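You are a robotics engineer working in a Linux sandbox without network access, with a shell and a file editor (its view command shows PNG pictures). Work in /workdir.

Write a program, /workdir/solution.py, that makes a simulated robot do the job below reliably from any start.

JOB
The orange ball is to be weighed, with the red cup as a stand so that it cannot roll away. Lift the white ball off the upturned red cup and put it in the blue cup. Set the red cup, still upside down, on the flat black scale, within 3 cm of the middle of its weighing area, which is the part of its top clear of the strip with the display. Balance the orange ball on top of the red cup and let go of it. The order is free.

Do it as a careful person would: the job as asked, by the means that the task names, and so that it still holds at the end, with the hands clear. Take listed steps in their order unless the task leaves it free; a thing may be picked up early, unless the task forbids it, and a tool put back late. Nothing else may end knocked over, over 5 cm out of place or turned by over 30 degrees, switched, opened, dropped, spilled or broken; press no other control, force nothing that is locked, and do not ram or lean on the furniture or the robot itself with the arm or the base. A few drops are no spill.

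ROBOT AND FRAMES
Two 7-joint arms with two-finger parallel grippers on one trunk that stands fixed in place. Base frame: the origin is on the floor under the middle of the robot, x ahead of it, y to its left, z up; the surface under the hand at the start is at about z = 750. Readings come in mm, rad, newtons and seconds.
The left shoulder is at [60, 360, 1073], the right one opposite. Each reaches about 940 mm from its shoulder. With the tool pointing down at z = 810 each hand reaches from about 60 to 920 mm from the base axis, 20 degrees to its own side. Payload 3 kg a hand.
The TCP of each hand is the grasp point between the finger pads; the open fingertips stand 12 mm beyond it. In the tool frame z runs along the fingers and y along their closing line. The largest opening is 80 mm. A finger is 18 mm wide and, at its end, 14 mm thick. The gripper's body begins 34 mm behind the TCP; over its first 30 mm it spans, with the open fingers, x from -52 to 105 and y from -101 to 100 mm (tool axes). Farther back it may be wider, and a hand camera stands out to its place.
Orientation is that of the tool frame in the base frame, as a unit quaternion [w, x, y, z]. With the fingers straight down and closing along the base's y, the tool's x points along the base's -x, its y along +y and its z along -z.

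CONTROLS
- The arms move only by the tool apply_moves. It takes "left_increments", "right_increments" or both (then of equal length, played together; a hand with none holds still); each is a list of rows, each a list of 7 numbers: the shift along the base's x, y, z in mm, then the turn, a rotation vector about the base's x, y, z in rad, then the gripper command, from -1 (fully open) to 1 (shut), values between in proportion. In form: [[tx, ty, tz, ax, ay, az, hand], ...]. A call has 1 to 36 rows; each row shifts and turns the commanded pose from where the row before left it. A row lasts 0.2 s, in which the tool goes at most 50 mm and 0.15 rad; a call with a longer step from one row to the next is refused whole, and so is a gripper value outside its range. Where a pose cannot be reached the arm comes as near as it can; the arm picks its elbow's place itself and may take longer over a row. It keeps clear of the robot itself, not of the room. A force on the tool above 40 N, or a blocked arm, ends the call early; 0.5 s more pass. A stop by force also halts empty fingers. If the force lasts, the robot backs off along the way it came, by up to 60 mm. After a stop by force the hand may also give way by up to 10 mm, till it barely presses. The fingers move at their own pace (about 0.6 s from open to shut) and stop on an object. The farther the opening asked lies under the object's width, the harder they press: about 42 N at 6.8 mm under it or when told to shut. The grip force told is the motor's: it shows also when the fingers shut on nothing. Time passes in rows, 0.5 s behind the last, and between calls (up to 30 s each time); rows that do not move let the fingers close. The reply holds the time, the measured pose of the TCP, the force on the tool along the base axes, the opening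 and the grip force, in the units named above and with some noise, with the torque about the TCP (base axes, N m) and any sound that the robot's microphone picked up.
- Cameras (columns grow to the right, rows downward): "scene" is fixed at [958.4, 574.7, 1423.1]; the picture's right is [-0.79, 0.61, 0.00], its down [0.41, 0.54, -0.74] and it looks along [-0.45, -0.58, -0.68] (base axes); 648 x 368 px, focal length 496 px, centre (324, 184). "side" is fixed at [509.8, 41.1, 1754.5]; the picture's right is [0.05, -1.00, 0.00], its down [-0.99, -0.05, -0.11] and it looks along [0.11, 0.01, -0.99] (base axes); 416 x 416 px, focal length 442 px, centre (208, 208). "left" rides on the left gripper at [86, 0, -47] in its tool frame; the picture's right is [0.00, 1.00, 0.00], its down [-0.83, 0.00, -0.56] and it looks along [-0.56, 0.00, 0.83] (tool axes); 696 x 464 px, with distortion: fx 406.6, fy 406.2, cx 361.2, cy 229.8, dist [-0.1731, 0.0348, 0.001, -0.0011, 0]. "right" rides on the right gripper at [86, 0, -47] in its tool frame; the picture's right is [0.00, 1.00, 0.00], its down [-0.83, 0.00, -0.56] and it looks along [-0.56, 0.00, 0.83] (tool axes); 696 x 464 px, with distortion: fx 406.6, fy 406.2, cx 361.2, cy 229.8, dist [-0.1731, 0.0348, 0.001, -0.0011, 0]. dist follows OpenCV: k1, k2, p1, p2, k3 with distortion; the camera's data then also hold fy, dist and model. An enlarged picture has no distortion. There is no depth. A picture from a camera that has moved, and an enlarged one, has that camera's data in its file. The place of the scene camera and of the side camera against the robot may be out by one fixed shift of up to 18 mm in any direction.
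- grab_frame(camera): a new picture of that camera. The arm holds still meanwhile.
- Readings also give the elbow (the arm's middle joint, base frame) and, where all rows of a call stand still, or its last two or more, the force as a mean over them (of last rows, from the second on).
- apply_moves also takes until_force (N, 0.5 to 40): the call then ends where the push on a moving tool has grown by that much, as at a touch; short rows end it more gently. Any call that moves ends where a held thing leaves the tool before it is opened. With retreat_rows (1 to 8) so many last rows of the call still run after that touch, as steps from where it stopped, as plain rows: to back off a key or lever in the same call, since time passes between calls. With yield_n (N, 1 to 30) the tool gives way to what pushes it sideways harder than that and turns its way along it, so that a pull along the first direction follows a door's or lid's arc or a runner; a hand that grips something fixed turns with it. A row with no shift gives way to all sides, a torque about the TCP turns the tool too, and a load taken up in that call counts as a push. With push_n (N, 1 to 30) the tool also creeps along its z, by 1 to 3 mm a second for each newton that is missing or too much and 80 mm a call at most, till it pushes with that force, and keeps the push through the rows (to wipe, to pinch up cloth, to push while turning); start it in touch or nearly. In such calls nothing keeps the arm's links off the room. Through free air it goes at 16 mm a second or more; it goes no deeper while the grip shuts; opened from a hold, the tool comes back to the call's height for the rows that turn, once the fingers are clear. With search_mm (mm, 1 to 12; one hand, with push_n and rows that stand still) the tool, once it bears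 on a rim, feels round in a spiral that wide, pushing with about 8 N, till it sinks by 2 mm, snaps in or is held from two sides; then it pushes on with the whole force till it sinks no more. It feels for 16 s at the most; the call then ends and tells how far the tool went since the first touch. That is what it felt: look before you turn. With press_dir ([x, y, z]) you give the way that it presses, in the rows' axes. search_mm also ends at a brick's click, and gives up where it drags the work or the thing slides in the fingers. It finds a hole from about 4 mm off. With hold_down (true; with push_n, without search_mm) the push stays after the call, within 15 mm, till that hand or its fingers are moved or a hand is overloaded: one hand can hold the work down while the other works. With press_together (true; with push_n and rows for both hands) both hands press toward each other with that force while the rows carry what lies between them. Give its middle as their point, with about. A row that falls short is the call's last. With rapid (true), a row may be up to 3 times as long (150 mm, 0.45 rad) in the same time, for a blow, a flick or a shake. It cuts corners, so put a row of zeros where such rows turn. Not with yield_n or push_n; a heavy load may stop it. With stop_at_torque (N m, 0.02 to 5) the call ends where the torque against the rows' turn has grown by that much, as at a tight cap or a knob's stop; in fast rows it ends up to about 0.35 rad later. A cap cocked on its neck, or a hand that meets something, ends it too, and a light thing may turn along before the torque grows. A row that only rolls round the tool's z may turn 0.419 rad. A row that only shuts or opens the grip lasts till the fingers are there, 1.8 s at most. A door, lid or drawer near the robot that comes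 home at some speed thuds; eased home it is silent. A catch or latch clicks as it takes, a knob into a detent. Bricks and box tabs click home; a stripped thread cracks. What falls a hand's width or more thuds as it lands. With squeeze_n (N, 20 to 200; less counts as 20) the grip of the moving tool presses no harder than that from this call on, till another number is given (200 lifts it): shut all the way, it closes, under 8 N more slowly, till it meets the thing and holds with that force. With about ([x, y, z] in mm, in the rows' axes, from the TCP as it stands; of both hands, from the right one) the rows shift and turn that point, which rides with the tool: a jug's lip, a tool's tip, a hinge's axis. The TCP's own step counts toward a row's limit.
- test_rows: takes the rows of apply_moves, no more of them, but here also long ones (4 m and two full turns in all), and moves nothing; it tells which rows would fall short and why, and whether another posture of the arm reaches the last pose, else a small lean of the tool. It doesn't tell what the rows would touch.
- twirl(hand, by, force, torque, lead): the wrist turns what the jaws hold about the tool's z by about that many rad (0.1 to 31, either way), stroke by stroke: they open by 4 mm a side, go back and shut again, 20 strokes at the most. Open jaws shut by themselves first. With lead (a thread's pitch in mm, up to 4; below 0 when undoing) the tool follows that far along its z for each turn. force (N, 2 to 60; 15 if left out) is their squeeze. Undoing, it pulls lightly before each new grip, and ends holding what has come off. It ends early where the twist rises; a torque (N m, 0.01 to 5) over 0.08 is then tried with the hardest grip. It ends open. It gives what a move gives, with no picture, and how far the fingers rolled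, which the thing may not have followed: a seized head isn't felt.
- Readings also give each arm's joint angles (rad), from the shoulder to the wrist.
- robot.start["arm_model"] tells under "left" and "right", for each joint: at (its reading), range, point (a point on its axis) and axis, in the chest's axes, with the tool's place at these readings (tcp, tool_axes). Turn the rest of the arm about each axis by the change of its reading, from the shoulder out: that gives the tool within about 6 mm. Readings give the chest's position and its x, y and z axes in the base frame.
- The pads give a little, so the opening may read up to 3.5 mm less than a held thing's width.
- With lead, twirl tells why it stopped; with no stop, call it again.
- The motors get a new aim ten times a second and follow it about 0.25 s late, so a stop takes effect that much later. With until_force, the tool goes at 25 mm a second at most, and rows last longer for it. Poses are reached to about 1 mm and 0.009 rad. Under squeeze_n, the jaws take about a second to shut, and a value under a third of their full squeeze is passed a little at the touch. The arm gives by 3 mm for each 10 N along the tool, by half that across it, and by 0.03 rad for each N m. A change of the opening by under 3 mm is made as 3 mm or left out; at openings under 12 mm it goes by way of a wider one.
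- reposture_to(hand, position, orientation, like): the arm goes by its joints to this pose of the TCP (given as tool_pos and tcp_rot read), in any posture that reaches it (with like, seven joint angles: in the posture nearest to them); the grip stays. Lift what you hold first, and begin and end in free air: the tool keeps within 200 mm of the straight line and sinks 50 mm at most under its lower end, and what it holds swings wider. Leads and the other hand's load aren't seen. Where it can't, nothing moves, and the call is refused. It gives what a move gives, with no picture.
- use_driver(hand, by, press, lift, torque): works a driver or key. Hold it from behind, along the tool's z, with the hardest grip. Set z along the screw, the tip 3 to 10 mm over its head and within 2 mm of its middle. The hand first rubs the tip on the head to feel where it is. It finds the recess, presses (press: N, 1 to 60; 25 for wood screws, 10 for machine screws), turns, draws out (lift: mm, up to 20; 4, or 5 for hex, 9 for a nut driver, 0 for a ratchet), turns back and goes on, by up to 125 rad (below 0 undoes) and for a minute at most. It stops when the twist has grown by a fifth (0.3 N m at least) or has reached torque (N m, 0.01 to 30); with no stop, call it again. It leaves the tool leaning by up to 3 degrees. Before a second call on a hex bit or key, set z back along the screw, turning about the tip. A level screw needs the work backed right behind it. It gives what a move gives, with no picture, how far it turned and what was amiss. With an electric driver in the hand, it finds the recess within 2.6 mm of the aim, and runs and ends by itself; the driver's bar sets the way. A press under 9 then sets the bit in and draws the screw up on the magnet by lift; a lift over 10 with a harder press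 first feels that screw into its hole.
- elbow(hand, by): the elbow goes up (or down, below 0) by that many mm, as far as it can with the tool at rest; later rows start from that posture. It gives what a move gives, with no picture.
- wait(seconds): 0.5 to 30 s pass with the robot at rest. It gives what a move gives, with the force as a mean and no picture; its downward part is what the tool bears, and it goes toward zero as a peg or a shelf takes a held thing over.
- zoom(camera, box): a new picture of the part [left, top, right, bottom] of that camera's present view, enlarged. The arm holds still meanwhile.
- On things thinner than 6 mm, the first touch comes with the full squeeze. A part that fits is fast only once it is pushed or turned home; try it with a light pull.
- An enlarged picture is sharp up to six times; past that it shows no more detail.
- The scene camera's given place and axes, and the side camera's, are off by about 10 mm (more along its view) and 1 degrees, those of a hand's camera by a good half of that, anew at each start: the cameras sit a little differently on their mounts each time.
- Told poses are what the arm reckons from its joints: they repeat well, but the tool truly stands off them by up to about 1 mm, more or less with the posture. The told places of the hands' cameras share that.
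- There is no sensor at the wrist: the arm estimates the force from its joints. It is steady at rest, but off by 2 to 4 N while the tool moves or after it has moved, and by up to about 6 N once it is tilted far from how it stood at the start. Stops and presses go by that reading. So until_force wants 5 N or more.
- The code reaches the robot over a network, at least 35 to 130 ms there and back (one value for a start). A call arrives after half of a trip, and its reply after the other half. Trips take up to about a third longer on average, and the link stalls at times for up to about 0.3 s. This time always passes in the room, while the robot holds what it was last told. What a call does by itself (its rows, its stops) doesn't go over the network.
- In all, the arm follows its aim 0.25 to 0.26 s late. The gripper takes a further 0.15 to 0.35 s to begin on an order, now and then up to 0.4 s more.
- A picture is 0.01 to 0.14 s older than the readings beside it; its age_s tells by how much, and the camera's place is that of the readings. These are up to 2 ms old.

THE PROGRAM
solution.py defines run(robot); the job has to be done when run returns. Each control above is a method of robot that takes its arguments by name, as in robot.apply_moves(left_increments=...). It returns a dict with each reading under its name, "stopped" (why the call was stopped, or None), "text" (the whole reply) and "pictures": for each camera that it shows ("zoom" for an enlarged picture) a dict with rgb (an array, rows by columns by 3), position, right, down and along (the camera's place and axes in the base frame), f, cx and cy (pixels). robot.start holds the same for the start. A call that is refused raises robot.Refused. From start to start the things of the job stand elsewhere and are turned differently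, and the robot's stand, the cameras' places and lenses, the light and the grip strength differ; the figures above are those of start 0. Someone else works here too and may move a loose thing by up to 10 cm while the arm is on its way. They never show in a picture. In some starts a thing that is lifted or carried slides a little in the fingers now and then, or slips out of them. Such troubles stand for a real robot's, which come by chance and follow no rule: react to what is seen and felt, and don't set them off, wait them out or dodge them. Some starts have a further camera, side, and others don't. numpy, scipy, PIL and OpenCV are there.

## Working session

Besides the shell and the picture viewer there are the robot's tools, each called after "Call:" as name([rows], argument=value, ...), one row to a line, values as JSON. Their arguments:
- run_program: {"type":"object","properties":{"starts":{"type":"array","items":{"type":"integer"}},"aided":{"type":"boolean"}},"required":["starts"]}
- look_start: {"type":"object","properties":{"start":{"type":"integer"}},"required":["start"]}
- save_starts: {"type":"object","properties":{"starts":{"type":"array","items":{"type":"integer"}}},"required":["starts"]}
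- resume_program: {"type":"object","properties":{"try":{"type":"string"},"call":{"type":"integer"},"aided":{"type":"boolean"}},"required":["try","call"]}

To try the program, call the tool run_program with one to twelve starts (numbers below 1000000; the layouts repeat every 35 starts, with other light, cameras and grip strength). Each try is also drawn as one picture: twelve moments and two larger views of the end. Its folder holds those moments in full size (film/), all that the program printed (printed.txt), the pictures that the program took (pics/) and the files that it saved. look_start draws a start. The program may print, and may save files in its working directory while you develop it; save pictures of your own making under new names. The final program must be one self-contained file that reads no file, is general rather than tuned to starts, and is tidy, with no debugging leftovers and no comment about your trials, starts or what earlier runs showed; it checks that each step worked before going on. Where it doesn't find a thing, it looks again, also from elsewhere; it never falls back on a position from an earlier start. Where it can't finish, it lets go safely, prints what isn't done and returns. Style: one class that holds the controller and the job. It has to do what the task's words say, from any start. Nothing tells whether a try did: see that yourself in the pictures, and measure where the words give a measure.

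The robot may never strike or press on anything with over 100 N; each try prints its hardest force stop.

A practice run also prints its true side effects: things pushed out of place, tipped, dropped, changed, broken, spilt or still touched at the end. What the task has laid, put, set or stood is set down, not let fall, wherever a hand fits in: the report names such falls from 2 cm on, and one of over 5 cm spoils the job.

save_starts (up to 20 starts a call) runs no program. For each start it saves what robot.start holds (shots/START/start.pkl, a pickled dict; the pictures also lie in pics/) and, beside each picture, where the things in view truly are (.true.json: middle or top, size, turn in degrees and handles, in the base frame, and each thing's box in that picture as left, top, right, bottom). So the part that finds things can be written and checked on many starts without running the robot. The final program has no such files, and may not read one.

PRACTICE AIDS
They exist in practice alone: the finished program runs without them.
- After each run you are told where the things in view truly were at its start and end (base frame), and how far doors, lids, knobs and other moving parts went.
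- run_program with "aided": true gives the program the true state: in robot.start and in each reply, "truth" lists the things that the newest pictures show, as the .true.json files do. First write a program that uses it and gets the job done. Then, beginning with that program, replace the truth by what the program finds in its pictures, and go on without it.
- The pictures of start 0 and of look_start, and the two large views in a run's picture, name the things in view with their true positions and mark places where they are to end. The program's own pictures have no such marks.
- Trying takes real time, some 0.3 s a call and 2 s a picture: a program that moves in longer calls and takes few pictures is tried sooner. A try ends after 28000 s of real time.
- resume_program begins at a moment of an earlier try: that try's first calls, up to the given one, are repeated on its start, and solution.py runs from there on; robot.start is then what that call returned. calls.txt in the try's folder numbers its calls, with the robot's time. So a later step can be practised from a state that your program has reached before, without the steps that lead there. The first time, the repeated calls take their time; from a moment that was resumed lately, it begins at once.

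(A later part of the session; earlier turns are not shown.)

View /workdir/runs/015_start1029/film.png

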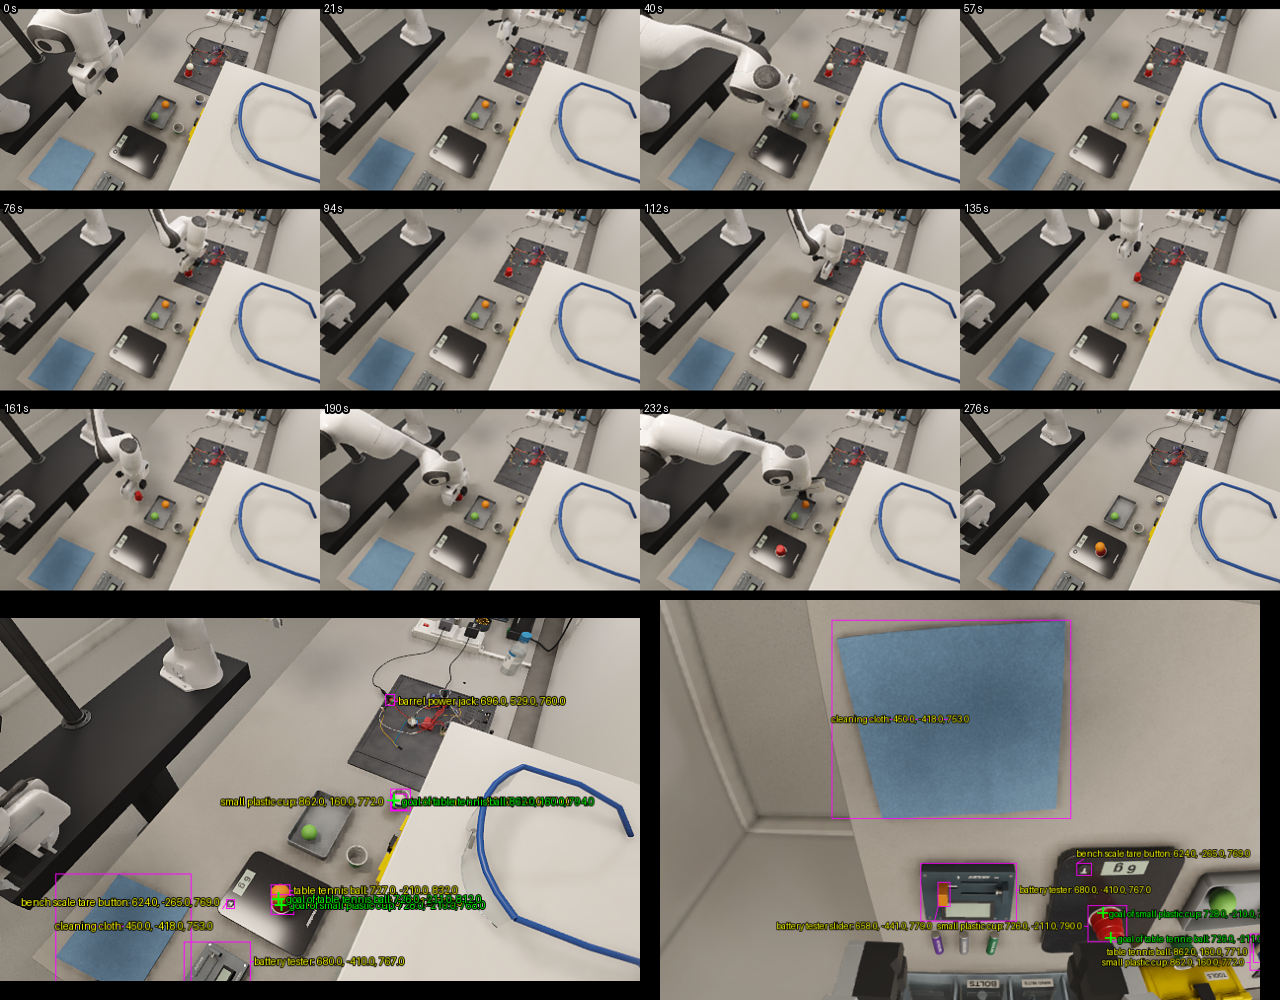

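```bash
cd /workdir && cmp solution.py runs/016_start1049/solution.py && echo "same file as the one tried" && grep -n "#" solution.py | head -70 && sed -n 1,20p solution.py && tail -45 solution.py
```

```text
same file as the one tried
17:# The robot. Places are those of the left side; the right side mirrors them.
32:# The tool's turn, the ball's distance from the camera and its shift off the camera's axis.
39:# The things. A ball's place is its middle, a cup's the middle of what it stands on.
50:# Least hue, greatest hue and least saturation.
54:# The job.
64:# How far above a thing's place the TCP takes it.
66:# What a relay between the hands, a change of plan and a way that was blocked weigh in a choice.
68:# Spots that both hands reach; those seen to be bare serve for a relay.
266:    # ---------------------------------------------------------------- pictures
326:    # ---------------------------------------------------------------- balls and cups
508:    # ---------------------------------------------------------------- the bench
602:    # ---------------------------------------------------------------- checks from close by
636:    # ---------------------------------------------------------------- moving
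723:        # The goal is listed twice, so that what the arm falls short of it is made up.
739:    # ---------------------------------------------------------------- looking about
830:    # ---------------------------------------------------------------- planning
877:                # The fingers do not fit into the cup, so they stop just over its rim.
919:    # ---------------------------------------------------------------- handling
984:            # A cup is lowered until it is felt to stand.
1030:    # ---------------------------------------------------------------- the job
"""Stand the orange ball on the upturned red cup on the scale; the white ball goes in the blue cup.

Things are found in the hand cameras by fitting their outlines. Each camera is first calibrated
on a ball. Every step is a pick and a place that is checked by sight and repeated if need be.
A thing that one hand cannot bring all the way is set down on bare table for the other hand.
Lengths are in mm, angles in rad, places in the base frame.
"""
from itertools import product
from types import SimpleNamespace

import cv2
import numpy as np
from scipy.optimize import least_squares
from scipy.spatial import ConvexHull
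from scipy.spatial.transform import Rotation

# The robot. Places are those of the left side; the right side mirrors them.
HANDS = ("left", "right")
SIDE = {"left": 1, "right": -1}
UP = np.array([0.0, 0.0, 1.0])

    def holds(self, name):
        """Look at a thing and its target, and note whether its step is done."""
        self.done.discard(name)
        if name not in self.find(TARGETS[name]).found:
            self.find(name)
        checks = {WHITE: lambda: self.in_blue_cup(self.places[WHITE]),
                  RED: self.cup_is_centred, ORANGE: self.orange_on_cup}
        if checks[name]():
            self.done.add(name)
        return name in self.done

    def next_transfer(self, name):
        """What to move, and where to, for a step that is not done."""
        if name == WHITE or name == ORANGE and self.cup_is_centred():
            return name, TARGETS[name]
        return (ORANGE, None) if self.orange_on_cup() else (RED, SCALE)

    def work(self):
        """Repeat each step until it holds, and go over the steps until none has needed a hand."""
        transfers, settled = 0, False
        while not settled:
            settled = True
            for name in TARGETS:
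                while not self.holds(name):
                    if transfers == MAX_TRANSFERS:
                        raise RuntimeError("too many attempts have failed")
                    self.transfer(*self.next_transfer(name))
                    transfers, settled = transfers + 1, False

    def run(self):
        try:
            self.survey()
            self.work()
        except (RuntimeError, self.robot.Refused) as trouble:
            print(f"Stopping: {trouble}.")
            self.let_go()
        for hand in HANDS:
            self.go_home(hand)
        for name, wording in WORDING.items():
            print("Done:" if name in self.done else "NOT done:", wording)


def run(robot):
    BallWeigher(robot).run()
```

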